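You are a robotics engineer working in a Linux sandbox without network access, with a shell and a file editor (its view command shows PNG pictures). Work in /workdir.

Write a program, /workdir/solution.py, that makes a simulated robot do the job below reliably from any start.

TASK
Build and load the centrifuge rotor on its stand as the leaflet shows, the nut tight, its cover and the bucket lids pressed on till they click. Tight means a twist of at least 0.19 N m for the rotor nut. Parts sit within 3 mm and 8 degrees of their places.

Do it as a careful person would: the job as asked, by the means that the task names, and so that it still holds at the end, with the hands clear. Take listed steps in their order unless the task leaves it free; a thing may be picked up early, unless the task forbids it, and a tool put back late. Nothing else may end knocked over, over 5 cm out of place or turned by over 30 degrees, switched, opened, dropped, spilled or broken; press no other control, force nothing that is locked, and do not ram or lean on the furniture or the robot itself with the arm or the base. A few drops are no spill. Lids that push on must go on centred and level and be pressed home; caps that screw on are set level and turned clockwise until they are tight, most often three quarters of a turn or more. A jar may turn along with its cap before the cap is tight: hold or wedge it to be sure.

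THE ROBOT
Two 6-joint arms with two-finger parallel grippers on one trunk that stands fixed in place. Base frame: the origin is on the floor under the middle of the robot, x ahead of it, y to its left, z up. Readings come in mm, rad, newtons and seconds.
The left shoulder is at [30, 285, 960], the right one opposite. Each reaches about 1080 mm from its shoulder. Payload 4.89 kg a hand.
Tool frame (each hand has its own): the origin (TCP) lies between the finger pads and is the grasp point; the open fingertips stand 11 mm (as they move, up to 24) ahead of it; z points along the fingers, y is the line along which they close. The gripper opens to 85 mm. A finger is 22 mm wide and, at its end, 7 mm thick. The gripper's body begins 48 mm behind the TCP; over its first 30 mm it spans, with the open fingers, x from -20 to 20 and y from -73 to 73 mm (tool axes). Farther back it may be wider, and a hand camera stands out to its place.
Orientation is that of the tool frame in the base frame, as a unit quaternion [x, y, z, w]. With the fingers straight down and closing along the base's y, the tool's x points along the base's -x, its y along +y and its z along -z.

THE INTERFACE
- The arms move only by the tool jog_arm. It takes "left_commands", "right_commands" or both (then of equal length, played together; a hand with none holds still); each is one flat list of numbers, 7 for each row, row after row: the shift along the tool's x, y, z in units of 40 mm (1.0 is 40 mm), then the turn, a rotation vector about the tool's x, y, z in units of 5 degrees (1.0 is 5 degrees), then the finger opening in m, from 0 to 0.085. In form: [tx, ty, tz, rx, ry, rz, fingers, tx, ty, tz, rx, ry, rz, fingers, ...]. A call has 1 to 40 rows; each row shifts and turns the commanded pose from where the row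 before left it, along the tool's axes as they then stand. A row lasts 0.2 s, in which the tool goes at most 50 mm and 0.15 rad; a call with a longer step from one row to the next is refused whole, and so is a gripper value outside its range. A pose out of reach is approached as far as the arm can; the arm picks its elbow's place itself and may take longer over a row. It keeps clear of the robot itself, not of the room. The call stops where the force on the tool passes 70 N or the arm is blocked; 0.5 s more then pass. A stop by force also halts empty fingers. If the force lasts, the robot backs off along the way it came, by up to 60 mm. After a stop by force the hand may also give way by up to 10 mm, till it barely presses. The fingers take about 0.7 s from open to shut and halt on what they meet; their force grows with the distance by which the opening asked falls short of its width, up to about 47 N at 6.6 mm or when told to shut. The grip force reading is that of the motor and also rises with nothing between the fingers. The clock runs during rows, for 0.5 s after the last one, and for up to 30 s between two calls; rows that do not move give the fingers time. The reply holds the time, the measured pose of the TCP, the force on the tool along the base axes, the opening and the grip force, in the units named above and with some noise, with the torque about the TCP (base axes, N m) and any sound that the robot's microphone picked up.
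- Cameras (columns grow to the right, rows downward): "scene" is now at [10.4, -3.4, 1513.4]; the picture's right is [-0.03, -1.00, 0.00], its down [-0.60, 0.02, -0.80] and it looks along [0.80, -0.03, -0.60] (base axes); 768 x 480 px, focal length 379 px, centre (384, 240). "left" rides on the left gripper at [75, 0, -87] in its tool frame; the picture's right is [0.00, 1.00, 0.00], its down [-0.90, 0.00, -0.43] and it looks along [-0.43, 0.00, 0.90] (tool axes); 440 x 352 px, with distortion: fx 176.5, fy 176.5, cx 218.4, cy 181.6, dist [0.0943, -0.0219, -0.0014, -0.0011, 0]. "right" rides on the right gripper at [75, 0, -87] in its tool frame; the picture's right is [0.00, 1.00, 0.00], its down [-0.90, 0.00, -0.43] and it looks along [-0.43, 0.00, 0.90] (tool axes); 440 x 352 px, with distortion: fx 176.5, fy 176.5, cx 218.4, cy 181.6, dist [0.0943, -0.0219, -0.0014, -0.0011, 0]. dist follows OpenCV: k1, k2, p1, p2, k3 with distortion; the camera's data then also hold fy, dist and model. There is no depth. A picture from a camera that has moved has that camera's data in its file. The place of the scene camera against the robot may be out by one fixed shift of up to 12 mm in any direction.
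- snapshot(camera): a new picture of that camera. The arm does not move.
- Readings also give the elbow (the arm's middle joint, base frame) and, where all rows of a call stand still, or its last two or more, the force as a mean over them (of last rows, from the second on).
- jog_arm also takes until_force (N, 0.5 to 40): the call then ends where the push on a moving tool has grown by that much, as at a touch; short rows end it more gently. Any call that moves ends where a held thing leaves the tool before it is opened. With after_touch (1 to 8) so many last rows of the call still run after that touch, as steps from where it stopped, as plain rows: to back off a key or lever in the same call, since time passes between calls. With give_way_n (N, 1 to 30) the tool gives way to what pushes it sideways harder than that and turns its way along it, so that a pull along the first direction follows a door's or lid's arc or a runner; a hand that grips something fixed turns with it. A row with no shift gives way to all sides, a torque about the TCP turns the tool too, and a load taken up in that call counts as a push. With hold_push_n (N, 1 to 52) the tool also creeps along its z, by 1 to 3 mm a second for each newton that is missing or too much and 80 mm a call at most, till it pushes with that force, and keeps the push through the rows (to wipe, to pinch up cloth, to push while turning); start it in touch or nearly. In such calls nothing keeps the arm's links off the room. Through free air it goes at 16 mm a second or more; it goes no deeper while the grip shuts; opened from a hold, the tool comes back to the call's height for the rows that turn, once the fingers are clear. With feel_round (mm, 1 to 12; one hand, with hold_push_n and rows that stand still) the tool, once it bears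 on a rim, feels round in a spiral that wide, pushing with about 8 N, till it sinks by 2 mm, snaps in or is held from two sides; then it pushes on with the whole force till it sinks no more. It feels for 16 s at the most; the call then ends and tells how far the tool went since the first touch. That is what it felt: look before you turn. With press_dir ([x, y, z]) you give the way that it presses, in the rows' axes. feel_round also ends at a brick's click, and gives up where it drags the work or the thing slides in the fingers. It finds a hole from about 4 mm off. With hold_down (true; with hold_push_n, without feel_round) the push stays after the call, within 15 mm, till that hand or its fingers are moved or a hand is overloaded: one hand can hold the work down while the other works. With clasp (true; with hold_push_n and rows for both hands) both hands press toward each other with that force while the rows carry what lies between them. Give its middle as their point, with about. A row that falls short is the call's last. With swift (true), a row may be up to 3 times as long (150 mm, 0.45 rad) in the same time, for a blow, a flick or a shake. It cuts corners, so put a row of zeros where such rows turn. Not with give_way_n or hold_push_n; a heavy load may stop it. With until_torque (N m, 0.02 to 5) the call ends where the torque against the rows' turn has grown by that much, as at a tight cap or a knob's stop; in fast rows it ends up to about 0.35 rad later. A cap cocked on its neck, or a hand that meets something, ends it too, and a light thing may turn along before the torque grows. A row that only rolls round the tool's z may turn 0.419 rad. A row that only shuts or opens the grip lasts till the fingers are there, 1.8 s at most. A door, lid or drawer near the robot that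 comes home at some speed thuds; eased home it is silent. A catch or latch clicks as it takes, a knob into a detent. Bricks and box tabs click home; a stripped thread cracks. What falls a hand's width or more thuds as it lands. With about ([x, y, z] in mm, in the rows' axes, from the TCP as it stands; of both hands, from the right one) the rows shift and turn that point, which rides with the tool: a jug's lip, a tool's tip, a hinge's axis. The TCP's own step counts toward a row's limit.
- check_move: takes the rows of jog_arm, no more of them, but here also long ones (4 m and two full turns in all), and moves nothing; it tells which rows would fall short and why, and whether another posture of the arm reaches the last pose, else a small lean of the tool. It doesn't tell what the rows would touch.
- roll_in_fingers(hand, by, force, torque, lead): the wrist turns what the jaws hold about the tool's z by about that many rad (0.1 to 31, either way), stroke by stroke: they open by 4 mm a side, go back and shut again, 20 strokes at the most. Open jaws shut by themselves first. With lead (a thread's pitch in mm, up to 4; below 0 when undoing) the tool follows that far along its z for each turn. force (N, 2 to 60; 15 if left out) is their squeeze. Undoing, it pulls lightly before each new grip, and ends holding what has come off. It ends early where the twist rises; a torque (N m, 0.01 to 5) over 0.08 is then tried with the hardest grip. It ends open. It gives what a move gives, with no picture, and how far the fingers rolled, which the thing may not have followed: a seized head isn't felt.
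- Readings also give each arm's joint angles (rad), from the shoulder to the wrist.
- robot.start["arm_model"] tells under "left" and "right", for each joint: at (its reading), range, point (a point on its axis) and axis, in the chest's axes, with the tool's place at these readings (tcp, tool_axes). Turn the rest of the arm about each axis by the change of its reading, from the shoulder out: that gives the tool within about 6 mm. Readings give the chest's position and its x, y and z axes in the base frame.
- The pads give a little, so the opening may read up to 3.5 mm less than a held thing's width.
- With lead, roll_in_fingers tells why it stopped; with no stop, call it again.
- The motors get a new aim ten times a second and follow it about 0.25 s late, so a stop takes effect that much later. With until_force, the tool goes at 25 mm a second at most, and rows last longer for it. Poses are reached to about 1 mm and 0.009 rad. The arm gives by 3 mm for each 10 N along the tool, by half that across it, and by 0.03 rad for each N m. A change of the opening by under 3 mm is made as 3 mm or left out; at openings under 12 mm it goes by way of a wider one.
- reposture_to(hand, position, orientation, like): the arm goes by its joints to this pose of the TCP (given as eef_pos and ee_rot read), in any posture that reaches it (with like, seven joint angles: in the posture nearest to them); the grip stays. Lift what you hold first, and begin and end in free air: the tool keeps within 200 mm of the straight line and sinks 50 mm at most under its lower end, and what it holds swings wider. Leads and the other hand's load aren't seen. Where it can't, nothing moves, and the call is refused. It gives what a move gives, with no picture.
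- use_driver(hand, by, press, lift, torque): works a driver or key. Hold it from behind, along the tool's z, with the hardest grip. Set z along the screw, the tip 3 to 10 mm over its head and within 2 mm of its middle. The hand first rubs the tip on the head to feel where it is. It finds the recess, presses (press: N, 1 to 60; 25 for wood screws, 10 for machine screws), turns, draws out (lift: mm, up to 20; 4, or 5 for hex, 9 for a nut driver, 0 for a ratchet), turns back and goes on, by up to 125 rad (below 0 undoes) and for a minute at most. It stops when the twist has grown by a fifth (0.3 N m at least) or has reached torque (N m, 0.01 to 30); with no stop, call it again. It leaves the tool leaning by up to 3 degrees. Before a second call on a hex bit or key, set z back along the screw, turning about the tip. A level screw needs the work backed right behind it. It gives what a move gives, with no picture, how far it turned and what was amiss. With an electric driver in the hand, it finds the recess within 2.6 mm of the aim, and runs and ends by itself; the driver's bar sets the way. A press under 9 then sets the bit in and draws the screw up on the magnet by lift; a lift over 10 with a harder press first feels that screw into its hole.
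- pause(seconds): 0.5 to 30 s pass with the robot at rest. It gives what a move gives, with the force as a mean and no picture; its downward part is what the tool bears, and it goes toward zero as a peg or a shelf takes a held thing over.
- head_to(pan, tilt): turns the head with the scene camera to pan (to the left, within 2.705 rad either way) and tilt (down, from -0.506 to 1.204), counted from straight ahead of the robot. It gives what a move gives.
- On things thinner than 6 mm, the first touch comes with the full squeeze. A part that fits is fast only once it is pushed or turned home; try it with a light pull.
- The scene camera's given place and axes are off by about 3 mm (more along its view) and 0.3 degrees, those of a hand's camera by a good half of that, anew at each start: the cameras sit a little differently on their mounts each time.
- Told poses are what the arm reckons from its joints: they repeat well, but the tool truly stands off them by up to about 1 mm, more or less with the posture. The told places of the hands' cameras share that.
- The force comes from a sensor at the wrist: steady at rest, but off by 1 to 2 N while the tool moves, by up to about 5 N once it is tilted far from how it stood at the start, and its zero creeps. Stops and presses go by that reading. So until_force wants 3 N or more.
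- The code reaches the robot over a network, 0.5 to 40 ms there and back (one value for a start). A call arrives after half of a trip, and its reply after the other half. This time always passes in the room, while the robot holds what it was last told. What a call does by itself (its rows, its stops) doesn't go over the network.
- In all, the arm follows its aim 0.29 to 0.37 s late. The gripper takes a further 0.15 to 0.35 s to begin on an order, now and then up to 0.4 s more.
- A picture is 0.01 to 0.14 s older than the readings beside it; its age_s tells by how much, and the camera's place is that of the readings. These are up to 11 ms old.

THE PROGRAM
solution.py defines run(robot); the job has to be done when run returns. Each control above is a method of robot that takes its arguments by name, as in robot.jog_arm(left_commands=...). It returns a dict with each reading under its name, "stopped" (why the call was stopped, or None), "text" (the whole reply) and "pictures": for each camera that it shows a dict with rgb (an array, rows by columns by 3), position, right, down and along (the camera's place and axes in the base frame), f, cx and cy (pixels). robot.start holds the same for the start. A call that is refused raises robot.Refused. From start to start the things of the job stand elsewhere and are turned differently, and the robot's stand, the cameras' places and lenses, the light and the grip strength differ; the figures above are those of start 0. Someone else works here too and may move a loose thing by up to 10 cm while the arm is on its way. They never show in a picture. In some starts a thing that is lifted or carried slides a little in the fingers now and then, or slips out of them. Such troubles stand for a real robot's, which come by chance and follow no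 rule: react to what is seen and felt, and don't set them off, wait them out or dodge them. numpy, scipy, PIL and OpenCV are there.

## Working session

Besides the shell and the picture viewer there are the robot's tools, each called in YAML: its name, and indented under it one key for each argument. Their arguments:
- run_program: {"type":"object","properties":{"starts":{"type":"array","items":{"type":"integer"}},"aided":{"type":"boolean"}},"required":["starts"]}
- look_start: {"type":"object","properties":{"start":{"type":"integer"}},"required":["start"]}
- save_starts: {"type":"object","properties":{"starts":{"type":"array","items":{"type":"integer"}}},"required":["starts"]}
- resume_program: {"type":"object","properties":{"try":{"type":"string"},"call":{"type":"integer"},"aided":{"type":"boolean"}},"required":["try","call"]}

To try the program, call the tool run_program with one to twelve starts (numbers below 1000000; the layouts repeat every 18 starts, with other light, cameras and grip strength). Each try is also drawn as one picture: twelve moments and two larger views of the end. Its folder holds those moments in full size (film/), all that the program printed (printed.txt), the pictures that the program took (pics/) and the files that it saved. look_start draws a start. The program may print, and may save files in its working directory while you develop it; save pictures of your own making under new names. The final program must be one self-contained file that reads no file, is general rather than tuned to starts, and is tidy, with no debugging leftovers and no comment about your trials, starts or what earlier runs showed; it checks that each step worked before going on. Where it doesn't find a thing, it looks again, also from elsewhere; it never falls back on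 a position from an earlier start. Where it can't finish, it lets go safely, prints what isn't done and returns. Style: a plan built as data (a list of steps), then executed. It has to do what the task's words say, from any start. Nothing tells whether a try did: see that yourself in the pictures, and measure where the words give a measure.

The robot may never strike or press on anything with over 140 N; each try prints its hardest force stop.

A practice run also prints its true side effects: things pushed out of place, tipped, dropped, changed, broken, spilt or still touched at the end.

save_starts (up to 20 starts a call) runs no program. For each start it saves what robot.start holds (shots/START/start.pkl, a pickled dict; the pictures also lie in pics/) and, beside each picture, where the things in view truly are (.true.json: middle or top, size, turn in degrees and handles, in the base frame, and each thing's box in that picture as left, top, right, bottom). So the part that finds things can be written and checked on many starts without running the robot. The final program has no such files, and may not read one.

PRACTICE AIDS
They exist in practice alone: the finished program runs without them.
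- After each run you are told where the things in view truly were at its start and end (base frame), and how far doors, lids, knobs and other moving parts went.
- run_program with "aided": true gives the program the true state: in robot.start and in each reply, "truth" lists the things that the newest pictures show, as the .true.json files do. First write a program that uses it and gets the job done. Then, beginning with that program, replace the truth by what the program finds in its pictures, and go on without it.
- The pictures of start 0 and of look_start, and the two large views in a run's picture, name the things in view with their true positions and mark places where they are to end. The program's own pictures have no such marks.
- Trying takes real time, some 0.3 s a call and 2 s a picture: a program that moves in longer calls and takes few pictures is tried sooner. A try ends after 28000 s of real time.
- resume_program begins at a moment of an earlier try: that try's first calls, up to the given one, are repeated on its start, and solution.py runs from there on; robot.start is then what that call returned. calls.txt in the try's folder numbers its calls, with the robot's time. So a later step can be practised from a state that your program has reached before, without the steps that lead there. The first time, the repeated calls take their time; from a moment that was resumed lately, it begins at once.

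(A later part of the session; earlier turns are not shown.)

```bash
cd /workdir && cat dev/hooks.py dev/debug.py tmp/exp_drops.py tmp/exp_after.py dev/lg.sh dev/drops.py; ls runs | tail -30
```

```text
def _state(job):
    return dict(stand=job.bench.stand, things=[{**vars(t), 'kind': t.kind.name} for t in job.bench.things],
                hands=[{k: v for k, v in vars(h).items() if k not in ('robot', 'load', 'clicks')} for h in job.hands],
                job={k: v for k, v in vars(job).items() if k not in ('robot', 'hands', 'bench', 'clicks', 'move', 'doubtful')},
                bench={**{k: v for k, v in vars(job.bench).items() if k not in ('things', 'hands')}, 'upset': [k.name for k in job.bench.upset], 'given_up': []}, call=_S['call'])
def _restore(robot, st):
    job = Job.__new__(Job); job.robot = robot; job.hands = []; job.clicks = []; job.lost_at = job.move = job.doubtful = None; vars(job).update(st['job'])
    for d in st['hands']:
        h = Hand.__new__(Hand); vars(h).update(d); h.robot = robot; h.load = None; h.clicks = job.clicks
        h.mirror = np.array([1, 1 if h.side == 'left' else -1, 1]); job.hands.append(h)
    job.bench = Bench(st['stand'], job.hands); vars(job.bench).update(st['bench']); job.bench.upset = {KINDS[n] for n in job.bench.upset}
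    job.bench.things = [Thing(**{**t, 'kind': KINDS[t['kind']]}) for t in st['things']]
    return job
def _look(self, v):
    p = self.robot.last['pictures'][self.side]; job = _S['job']
    pickle.dump(dict(picture=dict(p), tool=self.pose, mount=self.mount, opening=self.opening, side=self.side, grip=self.load and self.load.grip,
                     load=self.load and self.load.thing.kind.name, truth=self.robot.last.get('truth'), stand=job.bench.stand,
                     things=[(t.kind.name, t.pose, t.state) for t in job.bench.things]), open('v%04d.pkl' % _S['call'], 'wb'))
    log('  look', self.side)
_wrap(Hand, 'look', _look)
def _move(g):
    return g and '%s %s at %s tilt %.0f: h%.0f l%.0f -> %s tilt %.0f h%.0f l%.0f merit %.1f' % (g.hand.side, g.thing.kind.name, g.thing.middle.round(), tilt_of(g.thing.pose),
        heading_of(g.taking), lean_of(g.taking), g.goal[:3, 3].round(), tilt_of(g.goal), heading_of(g.setting), lean_of(g.setting), g.merit)
_wrap(Bench, 'next_move', lambda s, g, *a: log(' choose', _move(g)))
_wrap(Job, 'check_grip', lambda s, f, h, v, **k: log(' grip', (h.load.grip - inverse(h.load.hold.tool))[:3, 3], 'tilt %.1f' % (tilt_of(h.load.hold.tool @ h.load.grip)), 'sup', f.support, f.count, _true(h.load.thing.kind, h.pose @ h.load.grip)))
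_wrap(Bench, 'sight', lambda s, r, v, f=None, *a: log(' sight', r[0], 'sup', r[1], 'rotor', [round(wrap(yaw_of(t.pose), 90), 1) for t in s.having('fitted', KINDS['rotor'])], f and (f.kind.name, f.place - s.stand[:3, 3], _true(f.kind, shifted(f.pose, r[0])))))
_wrap(Job, 'lower', lambda s, r, h, seat: log(' lowered', r, float(s.height_over(h, seat))))
_wrap(Bench, 'take_in', lambda s, r, *a, **k: log(' seen', [(t.kind.name, t.middle[:2].round(1).tolist(), round(tilt_of(t.pose)), round(t.support, 2), round(t.weight, 1), _true(t.kind, t.pose)[9:]) for t in r]))
_wrap(Job, 'search', lambda s, r, kind: log(' SURVEY', [(t.state[0], t.middle[:2].round().tolist(), round(tilt_of(t.pose)), round(t.support, 2), round(t.weight, 1)) for t in s.bench.things if t.kind is kind and t.state != 'fitted'], 'missing', s.bench.missing(kind)))
_wrap(Job, 'study', lambda s, r, t: log(' studied', t.state, t.middle.round(), round(tilt_of(t.pose)), t.support, _true(t.kind, t.pose)))
_wrap(Bench, 'make_room', lambda s, g, *a: log(' choose ROOM', _move(g)))
def _result(s, r, step):
    seat = s.bench.seat(KINDS[step.part], step.fork)
    ts = [t for t in _S['truth'] if t['name'] == _NAMES[step.part] and norm(seat[:2, 3] - t['centre'][:2]) < 20]
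    log(' RESULT', step.part, step.fork, [(t['centre'][:2], t['foot_top_z'], t['yaw'], t['tilt']) for t in ts])
_wrap(Job, 'fit', _result)
_cal = calibrate
def calibrate(*a):
    r = _cal(*a); log(' calibrated', r[0][:3, 3], _pose(r[1]), 'sup', r[2]); return r
_wrap(Bench, 'shove_for', lambda s, g, t: log(' choose SHOVE', t.kind.name, (t.middle - s.stand[:3, 3]).round(), round(tilt_of(t.pose)), g and (g.hand.side, g.presses, round(heading_of(g.start)), round(lean_of(g.start)), g.shift.round())))


# ---- development harness (never part of the final program)
import os, pickle, base64, traceback, re as _re, time as _time
np.set_printoptions(suppress=True, precision=2, linewidth=200)
_print = print
def print(*a): log('TROUBLE', *a, show=True)
_LOG = open('log.txt', 'w')
_S = dict(call=0, clock=0.0, truth={}, views=0)
def log(*a, show=False):
    t = '[%d %.0fs] ' % (_S['call'], _S['clock']) + ' '.join(('%.2f' % x) if isinstance(x, float) else str(x) for x in a)
    _LOG.write(t + '\n'); _LOG.flush()
    if show: _print(t)
class _Robot:
    def __init__(s, r): s.r = r; s.start = r.start; s.Refused = r.Refused; s.last = None
    def __getattr__(s, name):
        f = getattr(s.r, name)
        def call(**k):
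            rep = f(**k); _S['call'] += 1; s.last = rep
            _S['clock'] = rep.get('clock', _S['clock'])
            if rep.get('truth'): _S['truth'] = rep['truth']
            if name != 'snapshot':
                side = k.get('hand') or ('right' if 'right_commands' in k else 'left')
                opts = {a: (np.round(b, 2).tolist() if isinstance(b, (list, float)) else b) for a, b in k.items() if 'commands' not in a}
                n = len(k.get(side + '_commands', [])) // 7
                extra = [l for l in rep['text'].split('\n') if not _re.match(r'(clock|left_|right_|chest|head pan|truth|\w+ joints allow)', l) and l.strip()]
                log('   ', name, side[0], n, opts, np.array(rep[side + '_eef_pos']), 'F', np.array(rep[side + '_wrist_force']), 'T', np.array(rep[side + '_wrist_torque']),
                    'o', rep[side + '_opening'], '|', _re.sub(r'; the commanded pose now lies.*?got', '', ' '.join(extra))[:400])
            return rep
        return call
def _wrap(cls, name, after):
    f = getattr(cls, name)
    def g(self, *a, **k):
        r = f(self, *a, **k); after(self, r, *a, **k); return r
    setattr(cls, name, g)
def _pose(m): return '%s yaw %.1f tilt %.1f' % (m[:3, 3], yaw_of(m), tilt_of(m))
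_NAMES = {'rotor': 'centrifuge rotor', 'washer': 'clamp washer', 'nut': 'rotor nut', 'cover': 'nut cover', 'bucket': 'rotor bucket', 'sleeve': 'tube sleeve', 'tube': 'crude oil tube', 'lid': 'bucket lid'}
def _true(kind, at):
    ts = [t for t in _S['truth'] or [] if t['name'] == _NAMES[kind.name]]
    if not ts: return ''
    c = apply(at, [0, 0, kind.height / 2])
    t = min(ts, key=lambda t: norm(c - t['centre']))
    return 'true-est %s dyaw %.1f tilt %s' % (t['centre'] - c, wrap(t['yaw'] - yaw_of(at), kind.period) if kind.period else 0, t['tilt'])
_recover = Job.recover
def _rec(job):
    k = len(job.bench.having('fitted'))
    if k != _S.get('step') and k < 20:
        _S['step'] = k; log('STEP', k, PLAN[k].part, PLAN[k].fork)
        if job.move is None and not os.path.exists('state%02d.pkl' % k): pickle.dump({**_state(job), 'step': k}, open('state%02d.pkl' % k, 'wb'))
    _recover(job)
Job.recover = _rec
exec(HOOKS)
def run(robot):
    robot = _Robot(robot)
    first = 0
    if RESUME:
        st = pickle.loads(base64.b64decode(RESUME)); first = st['step']; _S['call'] = st['call']
        job = _restore(robot, st)
        _S['job'] = job
    else:
        job = _S['job'] = Job(robot)
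    try:
        if 'experiment' in globals():
            for h in job.hands: h.read(robot.start)
            return experiment(job, robot, *job.hands)
        if not RESUME:
            job.get_ready()
            log('stand', _pose(job.bench.stand), [(t.kind.name, t.place[:2].round().tolist(), round(t.support, 2)) for t in job.bench.things])
        job.carry_out(PLAN[:LAST])
        pickle.dump({**_state(job), 'step': LAST}, open('state%02d.pkl' % LAST, 'wb'))
        if LAST == 20: job.finish()
        log('END', show=True)
    except Exception as e:
        log('FAILED', _S.get('step'), repr(e), show=True); log(traceback.format_exc())
import random
_D = dict(R=None, lost=None, known=[], told=set())
def print(*a): log('TROUBLE', *a)
_jog = Hand.jog
def _dropjog(self, poses, still=2, **o):
    poses = list(poses); job = _S['job']
    if self.load and _D['R'] == 'low' and 'until_force' in o and len(poses) > 3 and self.load.goal[2, 3] > job.bench.stand[2, 3] + 20:
        _jog(self, poses[:1], 0)
        load, self.load = self.load, None; self.set_fingers(load.hold.width + 8); self.call('pause', seconds=1); self.set_fingers(0); self.load = load
        kind = load.thing.kind
        log('DROPPED', kind.name, 'R', _D['R'], self.place - job.bench.stand[:3, 3]); _D['R'] = None
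        _D.update(lost=kind, known=[t.middle for t in job.bench.things if t.kind is kind and t.state in ('loose', 'fitted')], told=set())
        raise Trouble('it has slipped out of the fingers')
    if self.load and _D['R'] and _D['R'] != 'low' and not o and self.load.goal[2, 3] > job.bench.stand[2, 3] + 20 and tilt_of(self.load.goal) < 5:
        seat = self.load.goal[:2, 3]
        near = [k for k, p in enumerate(poses) if norm((p @ self.load.grip)[:2, 3] - seat) < _D['R'] and k > 2]
        if near and len(poses) > 8 and near[0] + 3 <= 40:
            k = near[0]; poses = (poses + [poses[-1]] * 4)[:k + 3]
            rows, last = [], self.pose
            for i, t in enumerate(poses):
                rows += [*(inverse(last) @ t)[:3, 3] / 40, *turn_between(last, t) / 5, (self.load.hold.width + 8) / 1000 if i >= k - 1 else 0.0]; last = t
            self.call('jog_arm', **{self.side + '_commands': [float(v) for v in rows]})
            self.call('pause', seconds=1)
            load, self.load = self.load, None; self.set_fingers(0); self.load = load
            kind = load.thing.kind
            log('DROPPED', kind.name, 'R', _D['R'], self.place - job.bench.stand[:3, 3]); _D['R'] = None
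            _D.update(lost=kind, known=[t.middle for t in job.bench.things if t.kind is kind and t.state in ('loose', 'fitted')], told=set())
            raise Trouble('it has slipped out of the fingers')
    return _jog(self, poses, still, **o)
Hand.jog = _dropjog
def _stray(self, v):
    if _D['lost'] and not self.load:
        for t in self.robot.last.get('truth') or []:
            c = tuple(t['centre'])
            if t['name'] == _NAMES[_D['lost'].name] and c not in _D['told'] and all(norm(np.array(c) - m) > 12 for m in _D['known']):
                _D['told'].add(c); log('LANDED', _D['lost'].name, (np.array(c) - [820, 50, 900]).tolist(), t['tilt'], t['yaw'])
_wrap(Hand, 'look', _stray)
def experiment(job, robot, L, R):
    rng = random.Random(round(sum(robot.start['left_eef_pos']) * 10) + SEED)
    first = rng.choice(FIRSTS)
    if not RESUME: job.get_ready()
    for k, step in list(enumerate(PLAN))[START:]:
        _D['R'] = rng.choice(RADII) if k >= first else None
        _D['lost'] = None
        t0 = _S['clock']
        try: job.carry_out(PLAN[:k + 1])
        except Trouble as e:
            log('GAVEUP', k, e, show=True); job.finish(); return
        if _D['lost']: log('RECOVERED', k, step.part, round(_S['clock'] - t0))
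    job.finish()
    log('END', show=True)
ATTEMPTS = 8
SEED = 2
START = 0
FIRSTS = [0, 1, 2, 4, 4, 8, 12, 15]
RADII = ['low', 'low', 6, 6, 20, 45, 75, 110, None, None, None]
def experiment(job, robot, L, R):
    B = job.bench; step = PLAN[pickle.loads(base64.b64decode(RESUME))['step']]
    hand = min((L, R), key=lambda h: h.parked)
    gone = min(B.having('loose', step.kind), key=lambda t: norm(t.place[:2] - GONE) if GONE is not None else 0)
    B.forget(gone); B.upset.add(step.kind); job.lost_at = hand.place
    for h in job.hands: h.asked = h.opening
    job.carry_out(PLAN[:PLAN.index(step) + 1]); log('END', show=True)
ATTEMPTS = 5
#!/bin/bash
# lg.sh run [from-step [to-step]] : the log without free-air moves
f=$(ls -d /workdir/runs/$1*|head -1)/log.txt
awk -v a="${2:-0}" -v b="${3:-99}" '/\] STEP /{s=$4} s!=""&&s>=a&&s<=b' $f | grep -v '^ \|Traceback\|  look \| seen \|jog_arm . [0-9]* {} .*| *$' | sed 's/array//g; s/true-est/te/; s/np.float64//g; s/stopped in row \([0-9]*\) ([a-z]* hand): the force on the tool changed by as much as was asked/touch@\1/g; s/ T \[[^]]*\]//; s/, .press_dir.: \[[^]]*\]//; s/  */ /g' | cut -c1-${W:-190}
import glob,re,sys
n=0
for d in sorted(glob.glob('/workdir/runs/%s_*'%sys.argv[1])):
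    out=[];step=None
    for l in open(d+'/log.txt'):
        c=l[1:l.find(' ')]
        if '] STEP' in l: step=l.split('STEP ')[1].split()[0]
        if 'DROPPED' in l: m=re.search(r'DROPPED (\w+) R (\w+)',l); out.append('\n  s%s c%s %s R%s'%(step,c,m[1],m[2])); k=0; n+=1
        if 'LANDED' in l and k<2: k+=1; m=re.search(r'LANDED \w+ (\[.*\]) (\d+)',l); out.append(' %s t%s'%(m[1].replace('.0','').replace(' ',''),m[2]))
        if 'RECOVERED' in l: out.append(' ok %ss'%l.split()[-1])
        if 'GAVEUP' in l: out.append(' GAVEUP')
    print(d[14:],''.join(out))
print(n)
032_start34
032_start35
032_start36
032_start37
033_start24
034_start11
035_start11
036_start23
037_start23
038_start19
039_start100
039_start101
039_start102
039_start103
039_start104
039_start105
039_start106
039_start107
039_start108
039_start109
039_start110
039_start111
040_start40
040_start41
040_start42
040_start43
040_start44
040_start45
040_start46
040_start47
```

```bash
cd /workdir && awk -F'[][ ]' '$2>=270 && $2<=360' runs/040_start42/log.txt | cut -c1-230 | head -80
```

```text
[270 715s]     jog_arm l 1 {} [ 929.7  393.6 1017.2] F [ 0.7  0.8 -2.2] T [-0.05 -0.02  0.01] o 29.90 | 
[271 716s]     jog_arm l 3 {} [ 929.9  393.6 1025.6] F [ 0.1  1.  -3.2] T [-0.04 -0.13 -0.03] o 29.90 | 
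[272 717s]     jog_arm l 4 {} [ 929.7  393.4 1040. ] F [ 0.7  0.6 -2.9] T [ 0.   -0.02  0.02] o 29.90 | 
[273 717s]   look left
[273 717s]  grip [-0.67 -0.63 -0.13] tilt 0.8 sup 1.00 35 true-est [-0.1  -0.43 -0.09] dyaw 0.0 tilt 0
[274 722s]     jog_arm l 21 {} [ 886.9   70.8 1137.9] F [ 1.   1.3 -1. ] T [-0.17  0.04 -0.05] o 37.10 | 
[275 724s]     pause l 0 {'seconds': 1} [ 887.1   70.7 1137.8] F [ 1.   1.4 -1.5] T [-0.18  0.01 -0.05] o 37.10 | 
[276 726s]     jog_arm l 1 {} [ 887.1   70.7 1137.8] F [ 0.9  1.4 -1.6] T [-0.2  -0.01 -0.05] o 0.00 | 
[276 726s] DROPPED tube R 75 [ 66.19  20.74 238.25]
[276 726s] TROUBLE tube for fork 0: it has slipped out of the fingers
[277 727s]     pause l 0 {'seconds': 1} [ 887.1   70.7 1137.8] F [ 0.9  1.6 -1.5] T [-0.21 -0.01 -0.07] o 0.00 | 
[278 730s]     jog_arm l 9 {} [ 884.5   49.9 1079.2] F [ 0.5  0.5 -1.1] T [-0.09 -0.01 -0.02] o 45.70 | 
[279 730s]   look left
[279 730s] LANDED tube [29.0, 100.0, 14.0] 89 79.00
[279 730s]  sight [-0.19 -0.81 -0.61] sup 0.02 rotor [-1.5] ('tube', array([66.78, -0.83, 27.  ]), 'true-est [-38.5  101.68 -64.44] dyaw 0.0 tilt 89')
[280 733s]     jog_arm l 12 {} [ 901.4  180.1 1129.8] F [ 1.2  0.8 -0.4] T [-0.11  0.12 -0.07] o 85.30 | 
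[281 733s]   look left
[281 733s]  seen [('tube', [876.7, 241.3], 0, 0.84, 4.1, '[-0.67 -3.31  0.83] dyaw 0.0 tilt 4'), ('tube', [849.7, 148.0], 89, 0.7, 3.4, '[-0.75  2.    0.04] dyaw 0.0 tilt 89'), ('tube', [894.4, 290.1], 0, 0.91, 5.6, '[ 0.63 -1.13 
[281 733s]  SURVEY [('l', [894.0, 290.0], 0, 0.91, 5.6), ('l', [877.0, 241.0], 0, 0.84, 4.1), ('l', [913.0, 342.0], 0, 0.88, 4.7), ('l', [850.0, 148.0], 89, 0.7, 3.4)] missing False
[281 733s]  choose left tube at [913. 342. 956.] tilt 0: h30 l20 -> [888.  49. 927.] tilt 0 h-22 l20 merit 26.3
[282 749s]     jog_arm l 21 {} [ 910.   340.7 1056.5] F [ 0.7  0.8 -2.4] T [-0.03 -0.04  0.01] o 45.40 | 
[283 749s]   look left
[283 749s]  seen [('tube', [894.6, 289.4], 0, 0.91, 4.9, '[ 0.39 -0.39  0.  ] dyaw 0.0 tilt 0'), ('tube', [913.3, 342.3], 0, 0.95, 4.5, '[-0.27 -0.31 -0.04] dyaw 0.0 tilt 0'), ('tube', [876.3, 241.6], 0, 0.73, 4.4, '[-0.34 -3.59  
[284 751s]     jog_arm l 3 {} [ 910.9  340.5 1056.4] F [ 0.5  0.8 -2.3] T [-0.03 -0.06  0.01] o 45.40 | 
[285 754s]     jog_arm l 10 {'until_force': 8} [ 910.4  340.8 1017.2] F [ 0.4  1.1 -2. ] T [-0.07 -0.07 -0.02] o 45.40 | 
[286 756s]     jog_arm l 1 {} [ 910.3  340.8 1017.4] F [ 0.6  1.3 -1.5] T [-0.07 -0.05 -0.01] o 29.90 | 
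[287 757s]     jog_arm l 3 {} [ 910.5  341.1 1024.8] F [ 0.3  1.6 -2.5] T [-0.15 -0.07 -0.06] o 29.90 | 
[288 758s]     jog_arm l 4 {} [ 910.5  340.9 1039.9] F [ 0.6  0.8 -2.6] T [-0.02 -0.02 -0.01] o 29.90 | 
[289 758s]   look left
[289 758s]  grip [-1.09 -0.27  0.3 ] tilt 0.6 sup 1.00 36 true-est [-0.64 -0.77  0.26] dyaw 0.0 tilt 0
[290 764s]     jog_arm l 23 {} [ 884.7   49.6 1135.9] F [ 0.9  1.5 -1.3] T [-0.2   0.05 -0.07] o 29.90 | 
[291 764s]   look left
[291 764s]  grip [-1.24 -0.3   0.36] tilt 0.7 sup 0.92 36 true-est [-0.29  0.39  0.32] dyaw 0.0 tilt 1
[291 764s]  sight [-0.31 -0.73 -0.62] sup 0.92 rotor [-1.5] ('sleeve', array([67.34, -0.47, 62.06]), 'true-est [-0.94  0.24  0.76] dyaw 0.0 tilt 0')
[292 766s]     jog_arm l 5 {} [ 885.2   50.3 1125. ] F [ 0.9  1.3 -1.3] T [-0.18  0.05 -0.06] o 29.90 | 
[293 767s]     jog_arm l 3 {} [ 885.7   49.1 1125.9] F [ 1.3  1.2 -1.5] T [-0.19  0.1  -0.07] o 29.90 | 
[294 768s]     jog_arm l 3 {} [ 885.5   50.4 1125.6] F [ 0.9  1.3 -2. ] T [-0.19  0.05 -0.07] o 29.90 | 
[295 777s]     jog_arm l 40 {'until_force': 6} [ 885.5   49.  1040. ] F [ 0.7  1.  -0.5] T [-0.13  0.05 -0.06] o 29.90 | 
[296 778s]     jog_arm l 2 {'until_force': 6} [ 885.2   49.1 1039.7] F [0.8 1.1 1.1] T [-0.16  0.   -0.05] o 29.90 | stopped in row 2 (left hand): the force on the tool changed by as much as was asked
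[297 780s]     jog_arm l 2 {} [ 885.2   49.1 1039.7] F [0.8 1.2 0.8] T [-0.18  0.   -0.06] o 29.90 | 
[297 780s]  lowered True 0.06
[298 781s]     jog_arm l 1 {} [ 885.4   49.1 1038.7] F [ 0.7  1.3 -0.9] T [-0.18  0.02 -0.06] o 45.40 | 
[299 783s]     jog_arm l 7 {} [ 885.3   49.  1077.3] F [ 0.9  1.2 -1.2] T [-0.18  0.05 -0.05] o 45.70 | 
[300 783s]   look left
[300 783s] LANDED tube [67.0, -2.0, 79.0] 0 -161.00
[300 783s]  sight [-0.42 -0.86 -0.66] sup 0.93 rotor [-1.6] ('tube', array([67.18, -0.86, 27.03]), 'true-est [-0.67 -0.24  0.58] dyaw 0.0 tilt 0')
[300 783s]  RESULT tube 0 [([887.0, 48.0], [927.0, 1032.0], -161.0, 0)]
[300 783s] RECOVERED 12 tube 90
[300 783s] STEP 13 tube 1
[300 783s]  choose left tube at [895. 289. 956.] tilt 0: h30 l8 -> [824. 117. 927.] tilt 0 h-22 l8 merit 30.7
[301 791s]     jog_arm l 17 {} [ 893.7  289.2 1055.1] F [ 0.5  0.4 -1. ] T [-0.02  0.04  0.01] o 45.40 | 
[302 791s]   look left
[302 791s]  seen [('tube', [876.0, 241.5], 0, 0.88, 4.4, '[-0.04 -3.46  1.13] dyaw 0.0 tilt 4'), ('tube', [894.4, 289.9], 0, 0.93, 4.3, '[ 0.59 -0.87 -0.09] dyaw 0.0 tilt 0')]
[303 793s]     jog_arm l 3 {} [ 894.7  289.1 1055.2] F [ 1.   0.3 -1.3] T [-0.01  0.1   0.01] o 45.70 | 
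[304 796s]     jog_arm l 10 {'until_force': 8} [ 893.7  290.1 1016.8] F [ 0.8  0.6 -1.3] T [-0.06  0.06  0.01] o 45.40 | 
[305 798s]     jog_arm l 1 {} [ 893.7  290.1 1017. ] F [ 0.9  0.6 -1.1] T [-0.04  0.09  0.  ] o 29.90 | 
[306 799s]     jog_arm l 3 {} [ 894.   290.1 1024.7] F [ 0.9  0.  -2.2] T [0.02 0.07 0.  ] o 29.90 | 
[307 800s]     jog_arm l 4 {} [ 894.2  290.3 1039.6] F [ 0.9  0.7 -2.3] T [-0.1   0.08 -0.02] o 29.90 | 
[308 800s]   look left
[308 800s]  grip [0.41 0.33 0.47] tilt 0.2 sup 1.00 38 true-est [ 0.42 -0.5   0.13] dyaw 0.0 tilt 1
[309 805s]     jog_arm l 19 {} [ 825.   116.8 1135.1] F [ 1.   0.6 -1.1] T [-0.1   0.14  0.  ] o 29.50 | 
[310 805s]   look left
[310 805s]  grip [0.62 0.34 0.52] tilt 0.2 sup 0.97 38 true-est [ 0.34 -0.54  0.7 ] dyaw 0.0 tilt 1
[310 805s]  sight [-0.04 -1.32 -0.79] sup 0.97 rotor [-1.6] ('sleeve', array([ 3.09, 67.75, 62.17]), 'true-est [-0.96  0.61  0.82] dyaw 0.0 tilt 0')
[311 807s]     jog_arm l 5 {} [ 824.1  116.  1124.9] F [ 0.6  0.6 -1.1] T [-0.1   0.06  0.  ] o 29.50 | 
[312 808s]     jog_arm l 1 {} [ 824.   117.  1124.5] F [ 0.6  0.8 -1.3] T [-0.12  0.07 -0.01] o 29.50 | 
[313 809s]     jog_arm l 1 {} [ 824.1  116.9 1124.5] F [ 0.8  0.5 -1. ] T [-0.08  0.09  0.  ] o 37.10 | 
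[314 810s]     pause l 0 {'seconds': 1} [ 824.1  116.9 1124.5] F [ 0.8  0.7 -0.8] T [-0.11  0.08  0.  ] o 37.10 | 
[315 812s]     jog_arm l 1 {} [ 824.1  116.9 1124.5] F [ 0.9  0.6 -0.8] T [-0.09  0.09  0.  ] o 0.00 | 
[315 812s] DROPPED tube R low [  3.19  66.94 224.95]
[315 812s] TROUBLE tube for fork 1: it has slipped out of the fingers
[316 813s]     pause l 0 {'seconds': 1} [ 824.1  116.9 1124.5] F [ 1.   0.6 -0.7] T [-0.09  0.1   0.  ] o 0.00 | 
[317 816s]     jog_arm l 9 {} [ 822.6  116.9 1078. ] F [ 1.1  0.8 -0.8] T [-0.13  0.12 -0.01] o 44.60 | 
[318 816s]   look left
[318 816s] LANDED tube [1.0, 67.0, 79.0] 0 -169.00
[318 816s]  sight [ 0.07 -1.22 -0.64] sup 0.96 rotor [-1.8] ('tube', array([ 0.6 , 67.95, 27.05]), 'true-est [-0.58  0.31  0.54] dyaw 0.0 tilt 0')
[319 820s]     jog_arm l 12 {'until_force': 6} [ 821.6  118.5 1039.1] F [ 0.4  0.3 -0.2] T [-0.03  0.04  0.  ] o 44.60 | 
[320 821s]     jog_arm l 1 {} [ 821.4  118.6 1039.2] F [ 0.7  0.2 -1. ] T [-0.06  0.02  0.  ] o 29.50 | 
[321 822s]     jog_arm l 1 {} [ 821.4  118.6 1039.3] F [ 0.4  0.3 -1. ] T [-0.06  0.02  0.  ] o 45.40 | 
[322 824s]     jog_arm l 7 {} [ 821.4  118.8 1078.1] F [ 1.2  0.3 -0.8] T [-0.03  0.15 -0.01] o 45.40 | 
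```

```bash
cd /workdir && awk -F'[][ ]' '$2>=335' runs/040_start42/log.txt | grep -v 'jog_arm . [0-9]* {} .*| *$\|  look ' | cut -c1-260 | head -70; python3 dev/drops.py 040
```

```text
[335 847s]     pause l 0 {'seconds': 1} [ 822.4    4.6 1138.6] F [ 0.9  1.1 -1. ] T [-0.15  0.08 -0.05] o 0.00 | 
[337 850s] LANDED tube [168.0, 174.0, 14.0] 89 2.00
[337 850s]  sight [-0.43  0.18 -0.34] sup 0.00 rotor [-1.9] ('tube', array([ -2.18, -66.16,  27.  ]), 'true-est [67.7  65.02  0.29] dyaw 0.0 tilt 0')
[339 854s]  seen [('lid', [636.5, -83.7], 0, 0.9, 12.5, '')]
[341 862s]  seen [('tube', [989.1, 224.2], 89, 0.98, 6.1, '[-1.07 -0.2   0.11] dyaw 0.0 tilt 89'), ('tube', [848.9, 148.6], 89, 0.66, 3.0, '[-0.93  1.4   0.02] dyaw 0.0 tilt 89')]
[341 862s]  SURVEY [('l', [849.0, 149.0], 89, 0.66, 3.0), ('l', [989.0, 224.0], 89, 0.98, 6.1)] missing False
[341 862s]  choose None
[343 874s]  seen []
[343 874s] TROUBLE tube for fork 3: the tube is not where it was
[343 874s]  choose None
[345 881s]  seen [('tube', [989.4, 224.2], 89, 0.9, 6.8, '[-1.36 -0.2   0.11] dyaw 0.0 tilt 89')]
[345 881s]  studied loose [989. 224. 914.] 89 0.90 true-est [-1.36 -0.2   0.11] dyaw 0.0 tilt 89
[345 881s]  choose None
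[345 881s]  choose SHOVE tube [168. 174.  14.] 89 ('left', np.True_, -15, 30, array([-19., -46.,   0.]))
[347 894s]     jog_arm l 28 {'until_force': 4} [979.4 209.6 958.6] F [ 0.9  1.3 -1.5] T [-0.18 -0.04 -0.1 ] o 0.00 | 
[348 896s]     jog_arm l 7 {'until_force': 3} [978.2 208.5 954.3] F [ 1.2  1.7 -1.5] T [-0.22 -0.01 -0.11] o 0.00 | stopped in row 7 (left hand): the force on the tool changed by as much as was asked
[349 901s]     jog_arm l 25 {'hold_push_n': 3, 'press_dir': [0.5, 0.0, 0.87]} [960.3 163.  926.5] F [ 1.3  1.6 -0.8] T [-0.24 -0.03 -0.13] o 0.00 | 
[352 908s] LANDED tube [180.0, 142.0, 14.0] 89 175.00
[352 908s]  seen [('tube', [1000.9, 191.5], 89, 0.76, 3.9, '[-0.87  0.54  0.01] dyaw 0.0 tilt 89'), ('tube', [848.9, 148.5], 89, 0.63, 2.7, '[-0.93  1.47  0.01] dyaw 0.0 tilt 89')]
[354 916s]  seen [('tube', [1001.9, 191.2], 89, 0.78, 4.2, '[-1.86  0.83 -0.01] dyaw 0.0 tilt 89')]
[356 927s]  seen []
[358 934s]  seen [('lid', [636.5, -83.7], 0, 0.9, 12.5, '')]
[360 940s]  seen []
[362 944s]  seen []
[365 956s]  seen [('tube', [1002.3, 194.7], 89, 1.0, 4.2, '[-2.33 -2.69  0.02] dyaw 0.0 tilt 89')]
[367 964s]  seen [('lid', [636.0, -83.5], 0, 0.96, 11.1, '')]
[370 978s]  seen []
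[373 988s]  seen [('lid', [636.0, -83.5], 0, 0.96, 11.1, ''), ('lid', [634.7, -279.9], 0, 0.86, 7.5, ''), ('lid', [621.5, -186.6], 0, 0.83, 6.7, ''), ('tube', [755.5, 79.8], 27, 0.52, 0.8, '[66.45 37.17 21.28] dyaw 0.0 tilt 1')]
[375 994s]  seen []
[377 1000s]  seen [('lid', [636.0, -83.5], 0, 0.96, 11.1, ''), ('lid', [626.9, -384.6], 0, 0.82, 7.1, ''), ('lid', [621.0, -185.5], 0, 0.85, 7.0, ''), ('lid', [634.7, -279.9], 0, 0.86, 7.5, '')]
[379 1004s]  seen [('lid', [626.7, -384.8], 0, 0.96, 8.1, ''), ('lid', [634.9, -278.8], 0, 0.93, 7.9, ''), ('lid', [621.0, -184.9], 0, 0.84, 7.0, ''), ('lid', [636.0, -83.5], 0, 0.96, 11.1, '')]
[381 1008s]  seen []
[383 1012s]  seen [('lid', [626.0, -383.7], 0, 0.84, 8.1, '')]
[386 1026s]  seen []
[388 1033s]  seen [('tube', [848.3, 149.6], 89, 0.68, 3.3, '[-0.27  0.38  0.06] dyaw 0.0 tilt 89')]
[388 1033s]  SURVEY [('l', [1002.0, 195.0], 89, 1.0, 4.2), ('l', [848.0, 150.0], 89, 0.68, 3.3)] missing False
[388 1033s]  choose None
[390 1044s]  seen [('tube', [1001.5, 191.7], 89, 0.88, 6.8, '[-1.5   0.26  0.02] dyaw 0.0 tilt 89')]
[390 1044s]  studied loose [1002.  192.  914.] 89 0.88 true-est [-1.5   0.26  0.02] dyaw 0.0 tilt 89
[390 1044s]  choose None
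[392 1052s]  seen []
[392 1052s] TROUBLE tube for fork 3: the tube is not where it was
[392 1052s]  choose None
[392 1052s]  choose SHOVE tube [181. 142.  14.] 89 ('left', np.True_, -75, 46, array([ -50., -120.,    0.]))
[394 1066s]     jog_arm l 27 {'until_force': 4} [992.  186.  957.8] F [1.6 1.  0.9] T [-0.01  0.16 -0.16] o 0.00 | 
[395 1068s]     jog_arm l 7 {'until_force': 3} [992.8 186.3 952.6] F [1.8 0.9 1.6] T [-0.07  0.13 -0.17] o 0.00 | stopped in row 7 (left hand): the force on the tool changed by as much as was asked
[396 1077s]     jog_arm l 40 {'hold_push_n': 3, 'press_dir': [0.72, -0.0, 0.69]} [962.4 113.6 949.6] F [2.  1.  0.8] T [-0.05  0.2  -0.23] o 0.00 | 
[397 1083s]     jog_arm l 25 {'hold_push_n': 3, 'press_dir': [0.72, -0.0, 0.69]} [944.2  69.9 936.9] F [5.7 5.2 0.9] T [-0.19  0.27 -0.41] o 0.00 | 
[400 1090s] LANDED tube [160.0, 77.0, 14.0] 89 176.00
[400 1090s]  seen [('tube', [981.0, 126.0], 89, 0.87, 4.6, '[-0.96  0.99  0.04] dyaw 0.0 tilt 89'), ('tube', [849.2, 148.7], 89, 0.66, 3.0, '[-1.19  1.31  0.02] dyaw 0.0 tilt 89')]
[402 1098s]  seen [('tube', [981.5, 125.3], 89, 0.88, 4.3, '[-1.49  1.68  0.06] dyaw 0.0 tilt 89')]
[404 1108s]  seen [('lid', [636.0, -83.5], 0, 0.96, 11.1, '')]
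[407 1124s]  seen [('tube', [981.2, 128.2], 89, 0.95, 3.7, '[-1.19 -1.23  0.04] dyaw 0.0 tilt 89')]
[410 1139s]  seen []
[413 1154s]  seen [('lid', [636.2, -83.2], 0, 0.96, 11.1, '')]
[416 1168s]  seen []
[418 1172s]  seen []
[421 1183s]  seen [('tube', [981.4, 128.5], 89, 0.95, 4.6, '[-1.43 -1.52  0.02] dyaw 0.0 tilt 89')]
[423 1190s]  seen [('lid', [636.2, -83.2], 0, 0.96, 11.1, ''), ('lid', [634.7, -279.0], 0, 0.86, 7.5, ''), ('lid', [621.4, -185.7], 0, 0.88, 7.4, '')]
[425 1196s]  seen [('lid', [636.2, -83.2], 0, 0.96, 11.1, ''), ('lid', [626.4, -385.0], 0, 0.82, 7.1, ''), ('lid', [620.6, -185.7], 0, 0.85, 7.0, ''), ('lid', [634.7, -279.0], 0, 0.86, 7.5, '')]
[428 1206s]  seen []
[431 1215s]  seen [('lid', [626.6, -384.5], 0, 0.96, 8.1, ''), ('lid', [634.8, -278.5], 0, 0.92, 7.8, ''), ('lid', [620.8, -184.3], 0, 0.85, 7.3, ''), ('lid', [636.2, -83.2], 0, 0.96, 11.1, '')]
[433 1219s]  seen []
[435 1222s]  seen [('lid', [625.9, -383.7], 0, 0.84, 8.0, '')]
[438 1236s]  seen []
[438 1236s]  SURVEY [('l', [981.0, 129.0], 89, 0.95, 4.6)] missing True
[438 1236s]  choose None
[440 1245s]  seen [('tube', [981.2, 125.9], 89, 0.87, 6.6, '[-1.21  1.11  0.02] dyaw 0.0 tilt 89')]
[440 1245s]  studied loose [981. 126. 914.] 89 0.87 true-est [-1.21  1.11  0.02] dyaw 0.0 tilt 89
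[440 1245s]  choose None
040_start40 
  s16 c333 lid R75 ok 330s
  s17 c414 lid R20 ok 192s
  s18 c499 lid Rlow ok 430s GAVEUP
040_start41 
  s0 c36 rotor R110 [-51,126,22] t5 [-51,127,22] t5 ok 1785s
  s1 c478 washer R45 [-55,14,13] t180 [-77,24,13] t0 ok 241s
  s4 c606 bucket R75 [67,-174,23] t90 [36,-170,23] t90 ok 202s
  s5 c677 bucket R6 [11,68,105] t66 [10,67,105] t63 ok 282s
  s6 c800 bucket R75 [37,-137,23] t90 [-50,181,23] t90 ok 370s
  s7 c911 bucket R75 [-112,86,39] t0 [-66,-2,61] t1 ok 108s
  s9 c966 sleeve R6 [26,29,105] t89 [25,22,105] t90 ok 250s GAVEUP
040_start42 
  s12 c276 tube R75 [29,100,14] t89 [67,-2,79] t0 ok 90s
  s13 c315 tube Rlow [1,67,79] t0 [2,67,79] t1 ok 42s
  s14 c334 tube R75 [168,174,14] t89 [180,142,14] t89 GAVEUP
040_start43 
  s10 c236 sleeve R6 [-8,-108,23] t0 [2,-65,85] t0 ok 76s
  s11 c269 sleeve R6 [-74,506,-881] t86 [-322,905,-881] t86 GAVEUP
040_start44 
  s2 c75 nut Rlow [-214,-15,10] t0 [0,0,115] t0 ok 238s
  s4 c141 bucket R110 [68,-111,39] t0 [66,0,60] t0 ok 126s
  s5 c179 bucket R110 [167,-231,22] t90 [1,67,60] t1 ok 107s
  s6 c223 bucket Rlow [-1,-66,61] t2 [0,-67,61] t2 ok 41s
  s7 c262 bucket R6 [-67,0,61] t0 ok 91s
  s8 c281 sleeve R45 [201,-584,19] t86 [66,2,85] t0 ok 118s
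  s9 c326 sleeve R75 [-628,393,-881] t86 [-1,66,85] t0 ok 181s GAVEUP
040_start45 
  s3 c91 cover R75 [-68,-9,17] t180 GAVEUP
040_start46 
  s1 c56 washer R6 [-10,38,13] t0 [-1,140,3] t0 ok 174s
  s4 c191 bucket Rlow [66,0,60] t0 ok 69s
  s7 c247 bucket R20 [-65,13,106] t69 [-66,12,106] t64 GAVEUP
040_start47 
  s4 c119 bucket R75 [57,-186,23] t90 [-172,30,23] t90 ok 230s
  s6 c213 bucket R6 [41,-157,23] t90 [-174,-385,39] t0 ok 149s
  s7 c267 bucket R75 [-107,-133,23] t90 [-100,-128,22] t90 ok 274s
  s10 c373 sleeve R6 [8,-115,19] t86 [2,-65,85] t0 ok 96s
  s12 c432 tube R45 [164,95,14] t89 [68,0,79] t1 ok 82s
  s14 c485 tube R6 [120,-728,14] t89 [190,36,14] t89 GAVEUP
32
```

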